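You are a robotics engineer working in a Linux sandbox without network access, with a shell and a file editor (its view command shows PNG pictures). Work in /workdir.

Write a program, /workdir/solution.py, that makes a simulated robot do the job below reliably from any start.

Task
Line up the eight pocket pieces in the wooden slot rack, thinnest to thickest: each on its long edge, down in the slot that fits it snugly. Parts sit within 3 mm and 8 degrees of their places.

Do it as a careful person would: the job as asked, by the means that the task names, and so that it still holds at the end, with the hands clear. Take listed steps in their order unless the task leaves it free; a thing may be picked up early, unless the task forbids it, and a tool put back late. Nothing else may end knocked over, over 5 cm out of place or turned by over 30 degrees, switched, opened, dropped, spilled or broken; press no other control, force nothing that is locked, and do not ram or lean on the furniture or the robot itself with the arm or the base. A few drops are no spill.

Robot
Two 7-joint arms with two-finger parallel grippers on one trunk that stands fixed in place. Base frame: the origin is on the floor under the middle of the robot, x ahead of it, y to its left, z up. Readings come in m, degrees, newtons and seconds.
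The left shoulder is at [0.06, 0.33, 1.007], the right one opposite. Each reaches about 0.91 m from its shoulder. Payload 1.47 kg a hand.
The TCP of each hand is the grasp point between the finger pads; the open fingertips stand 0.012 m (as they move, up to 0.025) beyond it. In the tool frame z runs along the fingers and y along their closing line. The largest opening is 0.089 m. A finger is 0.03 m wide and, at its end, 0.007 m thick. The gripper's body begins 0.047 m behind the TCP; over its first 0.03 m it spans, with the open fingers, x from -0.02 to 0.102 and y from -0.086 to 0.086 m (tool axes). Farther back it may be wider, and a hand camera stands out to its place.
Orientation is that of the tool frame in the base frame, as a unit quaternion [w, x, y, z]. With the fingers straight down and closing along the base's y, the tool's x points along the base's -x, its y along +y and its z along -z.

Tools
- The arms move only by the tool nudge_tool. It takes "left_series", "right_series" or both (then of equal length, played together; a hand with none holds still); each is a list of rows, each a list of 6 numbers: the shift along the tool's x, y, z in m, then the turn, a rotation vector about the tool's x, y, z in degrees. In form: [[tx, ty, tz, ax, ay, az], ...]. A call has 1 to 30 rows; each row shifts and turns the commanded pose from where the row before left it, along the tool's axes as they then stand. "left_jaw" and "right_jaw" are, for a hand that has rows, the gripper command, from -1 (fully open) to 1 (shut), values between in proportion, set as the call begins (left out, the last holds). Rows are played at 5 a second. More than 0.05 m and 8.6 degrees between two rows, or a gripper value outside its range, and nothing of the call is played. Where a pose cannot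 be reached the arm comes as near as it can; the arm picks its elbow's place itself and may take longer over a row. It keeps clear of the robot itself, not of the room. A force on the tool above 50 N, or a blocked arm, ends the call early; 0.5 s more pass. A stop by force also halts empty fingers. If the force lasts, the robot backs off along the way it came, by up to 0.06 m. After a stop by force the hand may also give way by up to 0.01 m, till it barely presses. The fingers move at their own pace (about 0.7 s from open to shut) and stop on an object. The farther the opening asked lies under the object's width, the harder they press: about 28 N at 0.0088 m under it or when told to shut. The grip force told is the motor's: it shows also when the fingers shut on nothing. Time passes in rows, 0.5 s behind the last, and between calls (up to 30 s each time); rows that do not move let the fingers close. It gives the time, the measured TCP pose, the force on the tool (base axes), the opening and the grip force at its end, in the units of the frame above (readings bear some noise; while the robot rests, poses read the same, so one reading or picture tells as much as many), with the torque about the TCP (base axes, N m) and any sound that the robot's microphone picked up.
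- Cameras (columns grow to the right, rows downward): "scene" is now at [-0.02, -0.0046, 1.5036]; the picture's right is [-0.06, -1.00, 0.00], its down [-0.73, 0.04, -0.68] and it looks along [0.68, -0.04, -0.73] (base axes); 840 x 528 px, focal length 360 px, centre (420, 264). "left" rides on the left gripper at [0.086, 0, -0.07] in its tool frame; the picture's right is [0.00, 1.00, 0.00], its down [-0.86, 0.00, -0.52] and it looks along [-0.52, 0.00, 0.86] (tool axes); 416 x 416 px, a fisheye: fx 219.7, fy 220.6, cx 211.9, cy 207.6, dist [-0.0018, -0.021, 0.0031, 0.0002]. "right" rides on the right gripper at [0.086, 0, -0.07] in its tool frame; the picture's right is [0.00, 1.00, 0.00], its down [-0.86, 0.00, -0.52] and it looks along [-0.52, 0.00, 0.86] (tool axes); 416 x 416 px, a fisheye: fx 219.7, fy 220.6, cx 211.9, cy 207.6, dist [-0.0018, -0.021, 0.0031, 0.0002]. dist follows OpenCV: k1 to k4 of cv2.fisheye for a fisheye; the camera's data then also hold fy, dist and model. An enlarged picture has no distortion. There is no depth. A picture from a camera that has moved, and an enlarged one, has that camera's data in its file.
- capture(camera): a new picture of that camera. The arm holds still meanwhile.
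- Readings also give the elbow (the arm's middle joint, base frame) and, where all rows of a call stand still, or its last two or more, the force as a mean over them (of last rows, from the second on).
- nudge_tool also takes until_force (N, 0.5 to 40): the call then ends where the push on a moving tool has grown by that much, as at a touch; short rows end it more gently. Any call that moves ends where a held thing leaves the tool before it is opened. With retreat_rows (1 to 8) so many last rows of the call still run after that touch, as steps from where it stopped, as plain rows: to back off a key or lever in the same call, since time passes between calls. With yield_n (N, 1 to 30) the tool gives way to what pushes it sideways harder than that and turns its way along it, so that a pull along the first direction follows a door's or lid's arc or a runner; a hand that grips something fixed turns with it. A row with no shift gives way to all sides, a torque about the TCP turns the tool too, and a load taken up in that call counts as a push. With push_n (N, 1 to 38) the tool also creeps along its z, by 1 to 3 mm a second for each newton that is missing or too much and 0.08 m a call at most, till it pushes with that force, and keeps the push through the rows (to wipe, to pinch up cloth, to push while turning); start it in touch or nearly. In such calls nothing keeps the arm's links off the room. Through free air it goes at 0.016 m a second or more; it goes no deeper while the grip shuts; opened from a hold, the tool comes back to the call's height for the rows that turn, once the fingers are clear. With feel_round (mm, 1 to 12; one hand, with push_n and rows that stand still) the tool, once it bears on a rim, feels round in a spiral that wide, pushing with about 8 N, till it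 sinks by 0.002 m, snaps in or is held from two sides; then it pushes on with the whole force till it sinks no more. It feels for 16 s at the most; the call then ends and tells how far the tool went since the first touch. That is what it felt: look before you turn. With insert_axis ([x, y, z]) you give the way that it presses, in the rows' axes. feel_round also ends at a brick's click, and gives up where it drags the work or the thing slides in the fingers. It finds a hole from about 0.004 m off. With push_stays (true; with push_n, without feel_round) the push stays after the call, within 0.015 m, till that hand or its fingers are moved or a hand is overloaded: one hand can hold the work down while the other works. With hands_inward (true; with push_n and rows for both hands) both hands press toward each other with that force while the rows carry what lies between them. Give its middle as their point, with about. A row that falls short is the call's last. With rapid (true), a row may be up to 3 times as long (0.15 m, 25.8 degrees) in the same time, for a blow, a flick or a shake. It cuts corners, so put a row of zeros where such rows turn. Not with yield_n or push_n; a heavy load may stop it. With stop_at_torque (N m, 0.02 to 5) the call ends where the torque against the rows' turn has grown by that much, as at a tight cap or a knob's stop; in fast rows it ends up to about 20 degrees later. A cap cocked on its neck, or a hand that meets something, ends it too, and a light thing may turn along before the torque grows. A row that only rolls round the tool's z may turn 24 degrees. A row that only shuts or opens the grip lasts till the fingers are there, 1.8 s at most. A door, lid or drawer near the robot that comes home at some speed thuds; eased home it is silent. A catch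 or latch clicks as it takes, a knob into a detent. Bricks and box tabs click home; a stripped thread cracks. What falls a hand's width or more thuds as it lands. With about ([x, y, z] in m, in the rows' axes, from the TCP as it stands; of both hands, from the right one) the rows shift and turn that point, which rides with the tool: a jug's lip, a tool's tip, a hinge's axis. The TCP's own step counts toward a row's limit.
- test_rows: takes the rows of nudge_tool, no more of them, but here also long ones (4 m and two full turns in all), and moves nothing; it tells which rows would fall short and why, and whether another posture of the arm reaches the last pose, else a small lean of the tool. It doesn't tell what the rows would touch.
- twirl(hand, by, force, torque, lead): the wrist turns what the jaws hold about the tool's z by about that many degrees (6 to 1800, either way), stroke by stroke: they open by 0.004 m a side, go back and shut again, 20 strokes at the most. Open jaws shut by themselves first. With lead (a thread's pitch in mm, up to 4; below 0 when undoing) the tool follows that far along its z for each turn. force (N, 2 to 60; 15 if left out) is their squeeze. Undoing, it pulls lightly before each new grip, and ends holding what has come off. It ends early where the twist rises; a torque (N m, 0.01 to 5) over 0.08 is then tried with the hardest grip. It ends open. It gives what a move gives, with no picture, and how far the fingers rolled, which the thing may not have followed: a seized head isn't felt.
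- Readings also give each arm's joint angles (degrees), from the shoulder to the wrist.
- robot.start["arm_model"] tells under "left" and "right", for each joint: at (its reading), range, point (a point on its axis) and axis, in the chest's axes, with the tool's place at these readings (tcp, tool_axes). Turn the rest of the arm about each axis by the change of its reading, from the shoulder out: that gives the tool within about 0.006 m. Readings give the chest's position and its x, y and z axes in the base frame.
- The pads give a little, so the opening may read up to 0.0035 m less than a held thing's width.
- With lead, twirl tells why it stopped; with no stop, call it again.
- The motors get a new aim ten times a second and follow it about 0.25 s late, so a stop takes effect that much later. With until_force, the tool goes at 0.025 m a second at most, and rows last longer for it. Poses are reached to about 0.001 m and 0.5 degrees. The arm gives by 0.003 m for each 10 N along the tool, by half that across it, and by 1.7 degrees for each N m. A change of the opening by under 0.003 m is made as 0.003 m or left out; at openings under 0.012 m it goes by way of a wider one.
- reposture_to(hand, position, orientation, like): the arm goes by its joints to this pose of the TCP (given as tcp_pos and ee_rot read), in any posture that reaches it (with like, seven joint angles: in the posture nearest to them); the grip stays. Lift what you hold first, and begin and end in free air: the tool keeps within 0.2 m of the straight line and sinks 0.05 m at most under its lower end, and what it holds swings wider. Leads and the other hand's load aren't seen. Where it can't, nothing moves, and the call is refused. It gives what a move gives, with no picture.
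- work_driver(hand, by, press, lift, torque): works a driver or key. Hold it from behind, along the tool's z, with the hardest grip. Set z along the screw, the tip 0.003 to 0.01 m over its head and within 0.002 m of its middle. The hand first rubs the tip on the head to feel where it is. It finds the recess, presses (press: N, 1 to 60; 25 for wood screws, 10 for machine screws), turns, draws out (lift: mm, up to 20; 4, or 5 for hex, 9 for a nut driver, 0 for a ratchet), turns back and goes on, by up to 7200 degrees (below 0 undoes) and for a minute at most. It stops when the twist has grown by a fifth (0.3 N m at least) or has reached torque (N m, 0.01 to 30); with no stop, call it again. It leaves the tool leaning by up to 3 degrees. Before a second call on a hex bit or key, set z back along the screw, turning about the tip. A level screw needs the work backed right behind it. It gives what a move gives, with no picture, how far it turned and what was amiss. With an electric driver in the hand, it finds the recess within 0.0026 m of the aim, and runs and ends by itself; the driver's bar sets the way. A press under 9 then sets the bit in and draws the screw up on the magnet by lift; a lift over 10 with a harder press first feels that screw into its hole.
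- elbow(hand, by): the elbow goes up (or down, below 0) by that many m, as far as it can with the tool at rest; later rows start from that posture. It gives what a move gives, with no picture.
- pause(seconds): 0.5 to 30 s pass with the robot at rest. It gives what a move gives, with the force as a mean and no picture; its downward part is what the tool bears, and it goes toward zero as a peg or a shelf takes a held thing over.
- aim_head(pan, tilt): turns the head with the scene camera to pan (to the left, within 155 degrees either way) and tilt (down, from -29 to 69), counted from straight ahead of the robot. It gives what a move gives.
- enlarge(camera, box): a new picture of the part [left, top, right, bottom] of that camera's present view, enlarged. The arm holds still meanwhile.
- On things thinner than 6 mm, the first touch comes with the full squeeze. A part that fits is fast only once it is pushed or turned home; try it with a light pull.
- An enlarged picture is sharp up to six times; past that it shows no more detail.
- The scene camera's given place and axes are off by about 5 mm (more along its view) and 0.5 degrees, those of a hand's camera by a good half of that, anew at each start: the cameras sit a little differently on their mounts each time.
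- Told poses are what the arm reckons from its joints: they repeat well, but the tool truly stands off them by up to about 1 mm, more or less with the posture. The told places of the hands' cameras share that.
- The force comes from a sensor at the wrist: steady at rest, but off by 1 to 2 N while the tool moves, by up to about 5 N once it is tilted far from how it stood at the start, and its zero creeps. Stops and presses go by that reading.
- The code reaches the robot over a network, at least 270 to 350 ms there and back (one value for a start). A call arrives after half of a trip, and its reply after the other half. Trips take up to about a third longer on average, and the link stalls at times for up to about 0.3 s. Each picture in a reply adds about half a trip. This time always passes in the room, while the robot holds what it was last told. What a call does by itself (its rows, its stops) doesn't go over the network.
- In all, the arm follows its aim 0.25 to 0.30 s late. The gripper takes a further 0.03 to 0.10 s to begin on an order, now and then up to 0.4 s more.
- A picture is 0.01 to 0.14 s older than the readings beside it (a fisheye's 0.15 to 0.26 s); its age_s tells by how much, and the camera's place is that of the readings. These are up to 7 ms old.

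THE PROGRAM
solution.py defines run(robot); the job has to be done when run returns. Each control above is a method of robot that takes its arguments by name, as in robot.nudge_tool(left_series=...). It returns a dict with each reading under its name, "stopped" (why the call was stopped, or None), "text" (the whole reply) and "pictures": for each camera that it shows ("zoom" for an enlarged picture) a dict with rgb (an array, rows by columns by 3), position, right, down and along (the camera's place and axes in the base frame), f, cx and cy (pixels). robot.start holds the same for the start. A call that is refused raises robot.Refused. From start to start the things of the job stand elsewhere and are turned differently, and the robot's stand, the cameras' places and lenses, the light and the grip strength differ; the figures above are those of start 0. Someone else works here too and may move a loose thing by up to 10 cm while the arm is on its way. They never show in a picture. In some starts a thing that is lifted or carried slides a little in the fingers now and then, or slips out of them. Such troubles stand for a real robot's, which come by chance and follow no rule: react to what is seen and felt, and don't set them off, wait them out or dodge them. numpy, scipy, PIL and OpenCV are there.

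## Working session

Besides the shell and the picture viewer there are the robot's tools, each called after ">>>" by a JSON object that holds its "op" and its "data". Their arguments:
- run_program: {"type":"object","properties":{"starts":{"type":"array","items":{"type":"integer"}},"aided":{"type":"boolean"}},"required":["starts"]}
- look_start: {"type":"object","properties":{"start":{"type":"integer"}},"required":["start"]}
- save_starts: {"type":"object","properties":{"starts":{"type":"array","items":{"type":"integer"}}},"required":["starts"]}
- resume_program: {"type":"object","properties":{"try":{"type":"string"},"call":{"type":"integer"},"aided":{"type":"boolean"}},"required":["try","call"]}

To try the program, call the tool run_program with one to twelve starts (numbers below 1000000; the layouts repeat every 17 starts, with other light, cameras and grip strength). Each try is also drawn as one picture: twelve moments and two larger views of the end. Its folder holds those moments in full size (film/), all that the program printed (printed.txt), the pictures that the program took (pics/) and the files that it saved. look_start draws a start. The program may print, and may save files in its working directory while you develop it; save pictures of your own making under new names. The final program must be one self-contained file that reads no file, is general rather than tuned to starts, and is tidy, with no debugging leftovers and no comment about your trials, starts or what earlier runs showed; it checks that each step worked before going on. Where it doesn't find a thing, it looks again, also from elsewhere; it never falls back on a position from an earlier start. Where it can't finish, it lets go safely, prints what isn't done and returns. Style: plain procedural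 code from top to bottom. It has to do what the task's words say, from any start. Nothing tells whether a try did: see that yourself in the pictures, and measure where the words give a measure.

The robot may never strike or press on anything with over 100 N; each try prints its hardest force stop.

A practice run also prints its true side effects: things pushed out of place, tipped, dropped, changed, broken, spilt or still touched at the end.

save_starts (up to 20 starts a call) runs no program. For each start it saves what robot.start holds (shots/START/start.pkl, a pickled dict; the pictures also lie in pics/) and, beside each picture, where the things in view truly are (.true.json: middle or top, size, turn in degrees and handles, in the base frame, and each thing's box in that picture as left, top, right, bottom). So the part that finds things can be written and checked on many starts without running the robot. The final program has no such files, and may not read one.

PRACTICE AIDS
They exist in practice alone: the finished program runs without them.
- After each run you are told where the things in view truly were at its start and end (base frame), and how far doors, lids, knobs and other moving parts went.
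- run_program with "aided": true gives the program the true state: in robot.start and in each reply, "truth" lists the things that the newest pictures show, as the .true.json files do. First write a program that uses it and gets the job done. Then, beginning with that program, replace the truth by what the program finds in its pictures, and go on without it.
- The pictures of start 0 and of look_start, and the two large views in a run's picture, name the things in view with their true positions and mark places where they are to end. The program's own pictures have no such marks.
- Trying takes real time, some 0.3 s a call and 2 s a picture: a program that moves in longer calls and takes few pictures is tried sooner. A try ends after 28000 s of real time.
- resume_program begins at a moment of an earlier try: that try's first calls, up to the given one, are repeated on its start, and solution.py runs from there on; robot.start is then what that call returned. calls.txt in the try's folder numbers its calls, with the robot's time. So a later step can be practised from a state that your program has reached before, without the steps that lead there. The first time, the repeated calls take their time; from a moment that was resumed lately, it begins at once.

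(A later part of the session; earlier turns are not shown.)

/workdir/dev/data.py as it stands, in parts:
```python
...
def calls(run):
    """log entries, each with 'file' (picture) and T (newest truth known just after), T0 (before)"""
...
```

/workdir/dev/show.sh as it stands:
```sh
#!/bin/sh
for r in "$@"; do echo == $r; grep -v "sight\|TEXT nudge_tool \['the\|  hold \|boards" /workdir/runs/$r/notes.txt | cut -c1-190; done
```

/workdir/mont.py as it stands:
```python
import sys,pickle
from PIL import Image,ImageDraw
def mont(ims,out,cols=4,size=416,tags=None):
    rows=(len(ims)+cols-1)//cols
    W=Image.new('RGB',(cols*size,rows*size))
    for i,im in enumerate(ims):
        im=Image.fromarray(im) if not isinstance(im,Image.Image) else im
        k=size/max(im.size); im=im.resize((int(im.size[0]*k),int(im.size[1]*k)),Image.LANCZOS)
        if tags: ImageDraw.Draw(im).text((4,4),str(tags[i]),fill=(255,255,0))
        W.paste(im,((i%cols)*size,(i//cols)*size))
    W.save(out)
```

```bash
cd /workdir && dev/show.sh 013_start21 | grep -v "mouth\|measure . 1" ; dev/show.sh 013_start29 013_start5 | grep  "==\|calib\|_rack\|down\|FEEL\|NOT\|shift\|spot"
```

```text
== 013_start21
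[7] find_rack 0.69 [668.  42.] 268
[7] SURVEY seated [] {0: ([562, -292, 781], 'up'), 1: ([656, 404, 783], 'up'), 2: ([651, -202, 782], 'up'), 3: ([559, 316, 783], 'up'), 4: ([563, 407, 784], 'up'), 5: ([652, -293, 782], 'up'
[9] calib right [-2.28  0.04 -2.4   0.08 -0.08  0.33] 0.35 [12.87 11.14  9.25  5.93  5.93 11.52 11.18 10.6   8.2   8.2 ]
[11] calib right [-2.59 -0.14 -2.72  0.02 -0.03  0.3 ] 0.04 [ 9.43  9.   13.31 10.04 10.04 12.51 12.21 11.88  9.02  9.02]
[15] calib left [-1.52  1.97  0.7  -0.01 -0.02  0.01] 0.01 [14.07 13.77 13.22 10.25 10.25 12.35 11.6   8.23  5.64  5.64]
[17] find_rack 0.58 [668.  38.] 268
[17] fit_rack 0.53 [ 0.23 -0.23 -1.29 -0.97  0.38] 23 48 120 208
[17] shift [ 0.23 -4.23 -0.  ] [ 0.    0.38 -0.97]
[17] PIECE 7 left t=42
[21]   measure 7 2 0.87 0.72 [648.68 304.49 782.27] up 173 [0.87 0.59]
[24]   pick 7 True -0.5 0.022 [-0.1, -0.1, 0.6]
[27] fit_rack 1.00 [ 0.72  0.98 -0.33 -0.28 -0.  ] 6 6 27 27
[29]   down True [ 0.39  0.07 12.87] [-0.2, 0.4, 0.4]
[30]   FEEL [ 1.62 -2.24  1.08] stopped in row 1 (left hand): it sank and bears again, or is held from two sides; the commanded pose is now the measured one
[33]   seated? 7 0.97 0.71 [ 1.15 -1.17 -0.31] [-1.32 -0.25 -0.14]
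[33] PIECE 4 left t=72
[37]   measure 4 2 0.90 0.54 [563.34 399.44 785.93] up 1 [0.9  0.38]
[40]   pick 4 True 0.2 0.0161 [0.1, -0.1, 0.5]
[43] fit_rack 0.77 [-1.6  -0.46 -0.78  0.2  -0.  ] 9 12 45 57
[45]   down True [ 0.46 -0.97  7.63] [0.1, -2.4, 0.7]
[46]   FEEL [-2.36 -2.53  6.74] None
[48]    NOT ARRIVED left [-8.5 -6.  -8.2] [-0.34 -1.84  0.55] None
[49]   seated? 4 0.90 0.57 [-0.4  -1.22  0.64] [-0.03  0.12 -0.17]
[49] PIECE 3 left t=117
[53]   measure 3 2 0.88 0.15 [557.77 309.06 781.63] up 7 [0.88 0.36]
[56]   pick 3 True 0.8 0.0139 [0.0, 0.2, 0.3]
[59] fit_rack 0.69 [-1.97 -0.33 -0.81 -0.49 -0.  ] 6 9 31 44
[61]   down True [-0.27 -0.94  2.41] [0.1, -0.8, 0.9]
[64]   seated? 3 0.95 0.10 [ 1.39 -0.22  0.24] [-0.75  0.49 -0.38]
[64] PIECE 1 left t=142
[68]   measure 1 2 1.00 0.96 [652.98 395.03 783.67] up 171 [1.   0.27]
[71]   pick 1 True -0.6 0.0099 [-0.1, 0.0, 0.3]
[74] fit_rack 0.73 [-0.39 -0.24 -1.11  0.22 -0.01] 9 12 45 63
[76]   down True [ 1.12 -0.05 11.19] [0.2, 0.2, 0.9]
[77]   FEEL [ 1.65 -0.7  -0.7 ] stopped in row 1 (left hand): it sank and bears again, or is held from two sides; the commanded pose is now the measured one
[80]   seated? 1 0.95 0.84 [1.75 0.24 0.84] [-0.28 -0.23 -0.03]
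[80] PIECE 0 right t=170
[86]   measure 0 2 0.88 0.93 [ 564.   -294.03  777.12] up 8 [0.88 0.39]
[89]   pick 0 True -1.5 0.0081 [-0.7, -0.3, 0.0]
[92] fit_rack 1.00 [ 1.16 -1.56 -0.02  0.26 -0.  ] 3 3 12 12
[96]   down False [ 0.31  0.7  -2.56] [-1.1, -1.1, 4.3]
[99] fit_rack 0.92 [-0.25  0.31 -0.02  0.04 -0.  ] 3 3 10 12
[101]   down False [ 0.87  0.53 -2.16] [-1.7, -1.6, 4.4]
[102]   spot 0.10606690765995028 [570. 180. 760.] 0.0
[104]   set down [-0.69  0.3  -0.31] [-0.6, -0.2, 1.0]
[111] find_rack 0.73 [666.  38.] 266
[111]   seated? 7 0.94 0.83 [ 1.49 -1.17  0.83] [ 5.21 -1.75  1.03]
[111]   seated? 4 0.71 0.39 [-0.68 -1.37  0.52] [-2.42 -1.31  0.63]
[111]   seated? 3 0.87 0.19 [-0.49  1.88  0.08] [ 7.67 -0.65  1.97]
[111]   seated? 1 0.77 0.28 [-2.53 -0.62  0.14] [-7.07 -0.24  0.41]
[111] SURVEY seated [7, 4, 3, 1] {0: ([571, 184, 773], 'up'), 2: ([653, -206, 782], 'up'), 5: ([652, -297, 782], 'up'), 6: ([563, -207, 785], 'up')}
[111] PIECE 0 left t=234
[118] find_rack 0.73 [666.  38.] 266
[118]   seated? 7 0.94 0.83 [ 1.48 -1.17  0.82] [ 4.98 -1.72  1.02]
[118]   seated? 4 0.71 0.39 [-0.64 -1.35  0.52] [-2.22 -1.31  0.71]
[118]   seated? 3 0.88 0.20 [-0.47  1.77  0.09] [ 7.2  -0.64  2.12]
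[118]   seated? 1 0.78 0.28 [-2.59 -0.63  0.13] [-6.98 -0.21  0.38]
[118] SURVEY seated [7, 4, 3, 1] {0: ([571, 184, 773], 'up'), 2: ([653, -206, 782], 'up'), 5: ([652, -297, 782], 'up'), 6: ([563, -207, 785], 'up')}
[118] PIECE 0 left t=253
[125] find_rack 0.73 [666.  38.] 266
[125]   seated? 7 0.93 0.81 [ 1.37 -1.05  0.83] [ 5.46 -1.72  1.05]
[125]   seated? 4 0.69 0.39 [-0.78 -1.28  0.53] [-2.08 -1.33  1.03]
[125]   seated? 3 0.88 0.19 [-0.55  1.85  0.08] [ 7.58 -0.64  1.99]
[125]   seated? 1 0.78 0.28 [-2.64 -0.63  0.15] [-6.96 -0.28  0.36]
[125] SURVEY seated [7, 4, 3, 1] {0: ([750, -130, 773], 'up'), 2: ([653, -206, 782], 'up'), 5: ([652, -297, 782], 'up'), 6: ([563, -207, 785], 'up')}
[125] PIECE 2 right t=273
[129]   measure 2 2 0.92 0.87 [ 655.01 -204.39  782.26] up 171 [0.92 0.38]
[132]   pick 2 True 1.0 0.0121 [0.1, 0.2, -0.1]
[135] fit_rack 1.00 [ 0.68 -0.06 -0.06 -0.03 -0.  ] 3 3 19 19
[137]   down True [ 1.02  0.09 -0.1 ] [-0.2, 0.3, 0.7]
[140]   seated? 2 0.96 0.86 [ 1.48  1.63 -0.43] [ 5.05 -0.05 -0.19]
[140] PIECE 5 right t=310
[144]   measure 5 2 0.43 0.00 [ 689.78 -309.65  780.94] up 90 [0.43 0.36]
[149] find_rack 0.77 [666.  38.] 266
[149]   seated? 7 0.87 0.76 [ 1.41 -0.82  0.86] [ 7.09 -1.6   1.26]
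[149]   seated? 4 0.72 0.39 [-0.66 -1.38  0.54] [-2.44 -1.37  0.66]
[149]   seated? 3 0.86 0.19 [-0.48  1.69  0.09] [ 6.78 -0.65  2.03]
[149]   seated? 1 0.76 0.24 [-2.4  -0.62  0.15] [-6.97 -0.28  0.41]
[149]   seated? 2 0.93 0.56 [-0.79 -0.8   0.34] [-3.88 -0.95  0.55]
[149] SURVEY seated [7, 4, 3, 1, 2] {0: ([592, 476, 764], 'flat'), 5: ([641, -226, 782], 'up'), 6: ([563, -207, 785], 'up')}
[149] PIECE 5 right t=324
[153]   measure 5 2 0.92 0.65 [ 634.23 -222.24  782.54] up 172 [0.92 0.52]
[156]   pick 5 True -0.6 0.018 [0.3, -0.1, 0.5]
[159] fit_rack 0.86 [ 0.58  0.11 -0.23 -0.04 -0.  ] 6 7 24 28
[162]   down True [-0.12  0.14 -0.78] [-0.4, -0.4, 0.7]
[165]   seated? 5 0.93 0.54 [ 1.01  1.   -0.6 ] [-0.18  0.08 -0.57]
[165] PIECE 6 right t=363
[169]   measure 6 2 0.94 0.47 [ 565.46 -204.68  785.18] up 3 [0.94 0.39]
[172]   pick 6 True 0.3 0.0201 [0.1, -0.2, 0.7]
[175] fit_rack 1.00 [ 0.25  0.31 -0.19 -0.03 -0.  ] 5 5 25 25
[177]   down True [ 0.62 -0.38  0.17] [-0.4, 0.2, 0.6]
[180]   seated? 6 0.79 0.41 [1.68 1.13 1.73] [ 1.83  0.49 -1.32]
[180] PIECE 0 left t=389
[189] find_rack 0.94 [664.  38.] 266
[189]   seated? 7 0.89 0.85 [ 3.53 -1.36  0.84] [ 3.72 -1.87  0.61]
[189]   seated? 4 0.73 0.38 [1.47 0.5  0.41] [ 3.93 -1.19  2.04]
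[189]   seated? 3 0.97 0.20 [ 1.49  0.57 -0.04] [ 1.37 -0.8   0.85]
[189]   seated? 1 0.77 0.23 [-0.45 -0.48  0.14] [-7.   -0.26  0.4 ]
[189]   seated? 2 0.93 0.56 [ 1.06 -0.7   0.39] [-4.08 -1.09  0.44]
[189]   seated? 5 0.85 0.91 [ 1.98 -1.3   0.25] [-2.41 -0.53  0.65]
[189]   seated? 6 0.91 0.78 [ 2.19 -1.05  0.5 ] [ 2.65 -1.24  0.74]
[189] SURVEY seated [7, 4, 3, 1, 2, 5, 6] {0: ([655, 89, 794], 'flat')}
[189] PIECE 0 left t=402
[190]    NOT ARRIVED left [-1.02 -0.58  3.83] [-0.25  0.23 -0.04] None
[194]   measure 0 2 0.75 -0.11 [667.29  73.27 791.13] up -2 [0.69 0.51 0.75]
[196]   measure 0 2 0.88 0.06 [667.45  76.51 792.45] up -3 [0.75 0.54 0.88]
[199]   pick 0 True 0.4 0.0139 [0.1, -4.3, 1.1]
[206] find_rack 0.94 [664.  38.] 266
[206]   seated? 7 0.94 0.84 [ 3.48 -1.16  0.82] [ 4.7  -1.78  1.15]
[206]   seated? 4 0.73 0.39 [ 1.38 -1.17  0.51] [-2.19 -1.29  0.7 ]
[206]   seated? 3 0.92 0.20 [1.35 1.67 0.07] [ 5.65 -0.5   2.27]
[206]   seated? 1 0.76 0.24 [-0.47 -0.45  0.14] [-6.92 -0.24  0.45]
[206]   seated? 2 0.94 0.55 [ 1.11 -0.69  0.34] [-4.24 -1.08  0.49]
[206]   seated? 5 0.85 0.90 [ 1.98 -1.31  0.25] [-2.68 -0.5   0.52]
[206]   seated? 6 0.91 0.78 [ 2.2  -1.04  0.49] [ 2.63 -1.24  0.76]
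[206] SURVEY seated [7, 4, 3, 1, 2, 5, 6] {0: ([655, 89, 794], 'flat')}
[206] PIECE 0 left t=442
[210]   measure 0 2 0.76 0.00 [669.53  78.52 807.83] up -3 [0.76 0.41 0.72]
[213]   pick 0 True -0.3 0.0 [0.0, 0.3, 0.1]
[220] find_rack 0.94 [664.  38.] 266
[220]   seated? 7 0.92 0.83 [ 3.46 -1.16  0.84] [ 4.9  -1.79  1.09]
[220]   seated? 4 0.73 0.38 [ 1.31 -1.2   0.53] [-2.47 -1.34  0.74]
[220]   seated? 3 0.90 0.19 [1.43 1.43 0.06] [ 6.92 -0.51  1.75]
[220]   seated? 1 0.77 0.24 [-0.51 -0.49  0.14] [-7.05 -0.21  0.4 ]
[220]   seated? 2 0.94 0.55 [ 1.08 -0.71  0.35] [-4.28 -1.1   0.52]
[220]   seated? 5 0.85 0.91 [ 1.97 -1.29  0.26] [-2.45 -0.52  0.65]
[220]   seated? 6 0.91 0.79 [ 2.19 -1.03  0.5 ] [ 2.65 -1.25  0.79]
[220] SURVEY seated [7, 4, 3, 1, 2, 5, 6] {0: ([687, -76, 794], 'flat')}
[220] PIECE 0 right t=480
[227] find_rack 0.94 [664.  38.] 266
[227]   seated? 7 0.93 0.84 [ 3.39 -1.17  0.83] [ 4.73 -1.77  1.01]
[227]   seated? 4 0.73 0.39 [ 1.23 -1.15  0.52] [-2.14 -1.31  0.97]
[227]   seated? 3 0.93 0.19 [1.32 1.37 0.08] [ 6.7  -0.58  1.68]
[227]   seated? 1 0.77 0.24 [-0.65 -0.49  0.14] [-6.98 -0.22  0.42]
[227]   seated? 2 0.92 0.56 [ 0.98 -0.65  0.37] [-3.88 -1.07  0.5 ]
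[227]   seated? 5 0.86 0.91 [ 1.9  -1.31  0.24] [-2.6  -0.5   0.54]
[227]   seated? 6 0.90 0.79 [ 2.05 -1.04  0.48] [ 2.66 -1.21  0.75]
[227] SURVEY seated [7, 4, 3, 1, 2, 5, 6] {0: ([698, 472, 764], 'flat')}
[227] PIECE 0 left t=504
[234] find_rack 0.94 [664.  38.] 266
[234]   seated? 7 0.95 0.83 [ 3.38 -1.17  0.82] [ 4.78 -1.75  1.16]
[234]   seated? 4 0.73 0.40 [ 1.28 -0.9   0.49] [-1.14 -1.32  0.49]
[234]   seated? 3 0.91 0.19 [1.33 1.34 0.07] [ 6.67 -0.55  1.58]
[234]   seated? 1 0.78 0.24 [-0.69 -0.5   0.14] [-7.02 -0.21  0.4 ]
[234]   seated? 2 0.93 0.56 [ 0.95 -0.63  0.37] [-3.79 -1.09  0.41]
[234]   seated? 5 0.86 0.91 [ 1.89 -1.33  0.24] [-2.46 -0.52  0.58]
[234]   seated? 6 0.91 0.78 [ 2.09 -1.04  0.48] [ 2.68 -1.2   0.75]
[234] SURVEY seated [7, 4, 3, 1, 2, 5, 6] {0: ([667, 464, 773], 'up')}
== 013_start29
[7] find_rack 0.68 [614.   8.] 274
[9] calib right [-0.09 -0.27  1.84 -0.02  0.06  0.05] 0.09 [ 3.01 16.54 14.79  6.46  6.46 11.77 13.17 13.06  8.05  8.05]
[11] calib right [ 0.09 -0.17  1.82  0.02  0.01  0.06] 0.02 [13.53 16.47 16.82 13.79 13.79 16.59 15.06 14.18 11.84 11.84]
[15] calib left [-1.29 -0.67 -3.18 -0.01 -0.05 -0.05] 0.03 [12.25 11.49 12.19  9.75  9.75 10.04  8.42  6.22  8.47  8.47]
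[17] find_rack 0.57 [620.  12.] 274
[17] fit_rack 0.34 [-1.04 -0.57 -1.53 -0.06 -0.77] 18 48 64 208
[22] find_rack 0.69 [614.   8.] 274
[24] find_rack 0.58 [618.  10.] 274
[24] fit_rack 0.68 [ 0.89  0.9  -0.58 -0.2  -0.01] 30 48 153 208
[24] shift [ 4.89  2.9  -0.  ] [-0.   -0.01 -0.2 ]
[34] fit_rack 0.94 [-0.94  0.38 -0.2  -0.11  0.  ] 6 6 24 27
[36]   down True [ 1.24 -0.42  0.71] [0.1, -0.4, 0.6]
[49] fit_rack 0.99 [-0.33  0.06 -0.97  0.28  0.  ] 15 15 70 71
[51]   down True [ 0.69 -0.2   2.11] [0.6, -1.2, 0.5]
[64] fit_rack 1.00 [ 0.14 -0.27 -0.97 -0.01  0.  ] 10 10 48 48
[69]   down True [ 0.61 -0.74 -0.13] [0.4, -0.1, 0.2]
[82] fit_rack 0.92 [ 0.3   0.26 -1.13  0.02 -0.  ] 11 13 65 65
[84]   down True [ 0.12 -0.79  1.97] [0.2, -0.2, 0.4]
[99] fit_rack 1.00 [-0.85 -0.72 -0.02 -0.09 -0.  ] 3 3 18 18
[101]   down True [-0.89  0.42  9.46] [-0.7, 0.1, 0.6]
[102]   FEEL [-1.94 -0.21  0.96] stopped in row 1 (right hand): it sank and bears again, or is held from two sides; the commanded pose is now the measured one
[115] fit_rack 1.00 [ 0.16 -0.52  0.02 -0.11  0.  ] 3 3 23 23
[117]   down True [ 0.12  0.02 -0.49] [0.1, 0.7, 1.0]
[130] fit_rack 0.93 [ 0.4   0.35 -0.27 -0.09  0.  ] 8 8 35 41
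[133]   down True [ 0.42 -0.17  0.06] [0.0, 0.4, 0.3]
[146] fit_rack 1.00 [ 0.11  0.1   0.06 -0.08 -0.  ] 4 4 25 25
[148]   down True [0.49 0.14 0.7 ] [-0.1, 0.4, 0.4]
[156] find_rack 1.14 [620.  12.] 272
== 013_start5
[7] find_rack 0.68 [724.  28.] 266
[9] calib right [ 0.27 -0.28  1.16 -0.    0.01 -0.05] 0.02 [15.72 13.48  9.49  8.72  8.72 13.17 12.6  11.46  9.84  9.84]
[13] calib left [-0.31 -2.65 -4.89  0.01 -0.02 -0.02] 0.02 [13.34 14.2  13.39  8.48  8.48  9.39 11.02 10.1  11.27 11.27]
[15] find_rack 0.56 [704.  24.] 264
[15] fit_rack 0.78 [ 0.47  1.26 -0.5   0.34 -0.93] 34 48 178 208
[15] shift [-19.53  -2.74   0.  ] [-0.01 -0.93 -1.66]
[25] fit_rack 0.98 [ 0.54  0.28  0.09 -0.13 -0.  ] 6 6 21 22
[30]   down True [ 0.57 -0.59  1.63] [0.6, -0.5, 0.9]
[43] fit_rack 1.00 [-0.7  -0.25 -0.18  0.15  0.  ] 12 12 54 54
[45]   down True [ 0.14 -0.05  4.76] [0.4, -0.8, 1.0]
[58] fit_rack 1.00 [-0.18  0.26 -0.07 -0.07  0.  ] 6 6 39 39
[60]   down True [-0.13 -0.06  0.78] [0.1, -0.4, 0.1]
[73] fit_rack 1.00 [ 0.13 -0.22 -0.43  0.06  0.  ] 12 12 61 61
[75]   down True [0.48 0.29 0.16] [0.3, -0.5, 0.9]
[88]   spot 1.1890297887017636 [ 650. -270.  768.] -29.999999999999996
[90]   set down [ 0.6  -0.5  -1.97] [0.0, 0.4, 0.5]
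[97] find_rack 0.71 [702.  26.] 266
[98]    NOT ARRIVED left [-8.72 22.72  2.63] [ 0.43 -0.57 -1.86] None
[99]    NOT ARRIVED left [-8.92 21.32  2.33] [ 0.44 -0.31 -1.97] None
[108] fit_rack 1.00 [-0.73 -0.12 -0.02 -0.26  0.  ] 3 3 8 8
[110]   down True [ 0.89  0.49 -0.22] [-0.1, -0.9, 0.9]
[123]    NOT ARRIVED right [ 0.14 -0.8  -0.17] [-0.09 -0.15  0.03] stopped in row 4 (right hand): the held thing left the tool; the commanded pose is now the measured one
[128] find_rack 0.74 [702.  26.] 266
[131]    NOT ARRIVED right [ 1.   -4.03  2.33] [-0.16  0.21  0.24] None
[139] fit_rack 1.00 [ 1.13 -0.79 -0.04  0.34  0.  ] 3 3 12 12
[141]   down True [ 0.81  1.16 -1.26] [-1.5, -0.7, 4.7]
[143]    NOT ARRIVED right [-0.5 -0.7 -4.2] [-0.04 -0.    0.11] None
[154] fit_rack 0.86 [-0.06  0.9  -0.09 -0.    0.  ] 6 7 24 28
[158]   down True [-0.06 -0.1  -0.34] [0.0, 0.3, 0.6]
[171] fit_rack 0.88 [-0.03  0.08 -0.08 -0.01  0.  ] 3 4 23 23
[173]   down True [ 0.67 -0.21  0.26] [-0.1, 0.2, 0.7]
[181] find_rack 0.95 [702.  26.] 266
```

```bash
cd /workdir && grep -n "measure 0\|sight 0" runs/013_start21/notes.txt | cut -c1-150 && cd dev && python - <<'EOF'
from t9 import *
L=calls('/workdir/runs/013_start21')
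P=[l for l in L if 'file' in l and l['n'] in (91,92,99,113,114,120,121,192,193,194,195,196,209,210,27,43)]
mont([Image.open(l['file']+'.png') for l in P],'/workdir/pics/m.png',4,380,[l['n'] for l in P])
EOF
```

```text
3:[7]   sight 0 2.17[658 407] 2.15[ 562 -292] 2.09[662 407]
62:[84]   measure 0 1 0.77 0.60 [ 564.44 -294.58  779.59] up 8 [0.77 0.38]
63:[86]   measure 0 2 0.88 0.93 [ 564.   -294.03  777.12] up 8 [0.88 0.39]
82:[111]   sight 0 2.00[571 184] 1.96[571 184] 1.70[ 750 -130]
88:[113]   measure 0 1 0.34 0.63 [565.17 180.11 772.47] up -0 [0.34 0.26]
95:[118]   sight 0 1.70[571 184] 1.70[ 750 -130] 1.66[571 184]
101:[120]   measure 0 1 0.43 0.60 [564.76 180.9  772.34] up 0 [0.43 0.26]
108:[125]   sight 0 1.70[ 750 -130] 1.59[691  53] 1.31[592 476]
133:[149]   sight 0 1.57[ 636 -224] 1.31[592 476] 1.29[698 472]
157:[184]   measure 0 1 0.37 0.09 [573.83 469.77 781.13] up 177 [0.35 0.3  0.37 0.31]
167:[189]   sight 0 1.81[655  89] 1.52[687 -76] 1.29[667 464]
171:[192]   measure 0 1 0.84 0.16 [669.19  77.52 804.79] up 176 [0.84 0.45 0.78]
172:[194]   measure 0 2 0.75 -0.11 [667.29  73.27 791.13] up -2 [0.69 0.51 0.75]
173:[194]   measure 0 1 0.91 -0.06 [666.81  76.31 791.75] up -2 [0.76 0.74 0.91]
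174:[196]   measure 0 2 0.88 0.06 [667.45  76.51 792.45] up -3 [0.75 0.54 0.88]
186:[206]   sight 0 1.52[655  89] 1.51[687 -76] 1.30[667 464]
189:[208]   measure 0 1 0.82 0.13 [669.19  77.86 804.53] up 177 [0.82 0.44 0.73]
190:[210]   measure 0 2 0.76 0.00 [669.53  78.52 807.83] up -3 [0.76 0.41 0.72]
202:[220]   sight 0 1.52[687 -76] 1.30[667 464] 0.81[571 184]
205:[222]   measure 0 1 0.73 0.01 [664.85 -55.34 805.03] up 174 [0.7  0.54 0.73 0.41 0.72]
215:[227]   sight 0 1.29[698 472] 1.21[687 -76] 0.80[571 184]
218:[229]   measure 0 1 0.32 0.11 [683.31 461.63 773.07] up -3 [0.32 0.29 0.26 0.27]
228:[234]   sight 0 1.29[667 464] 0.92[687 -76] 0.81[571 184]
```

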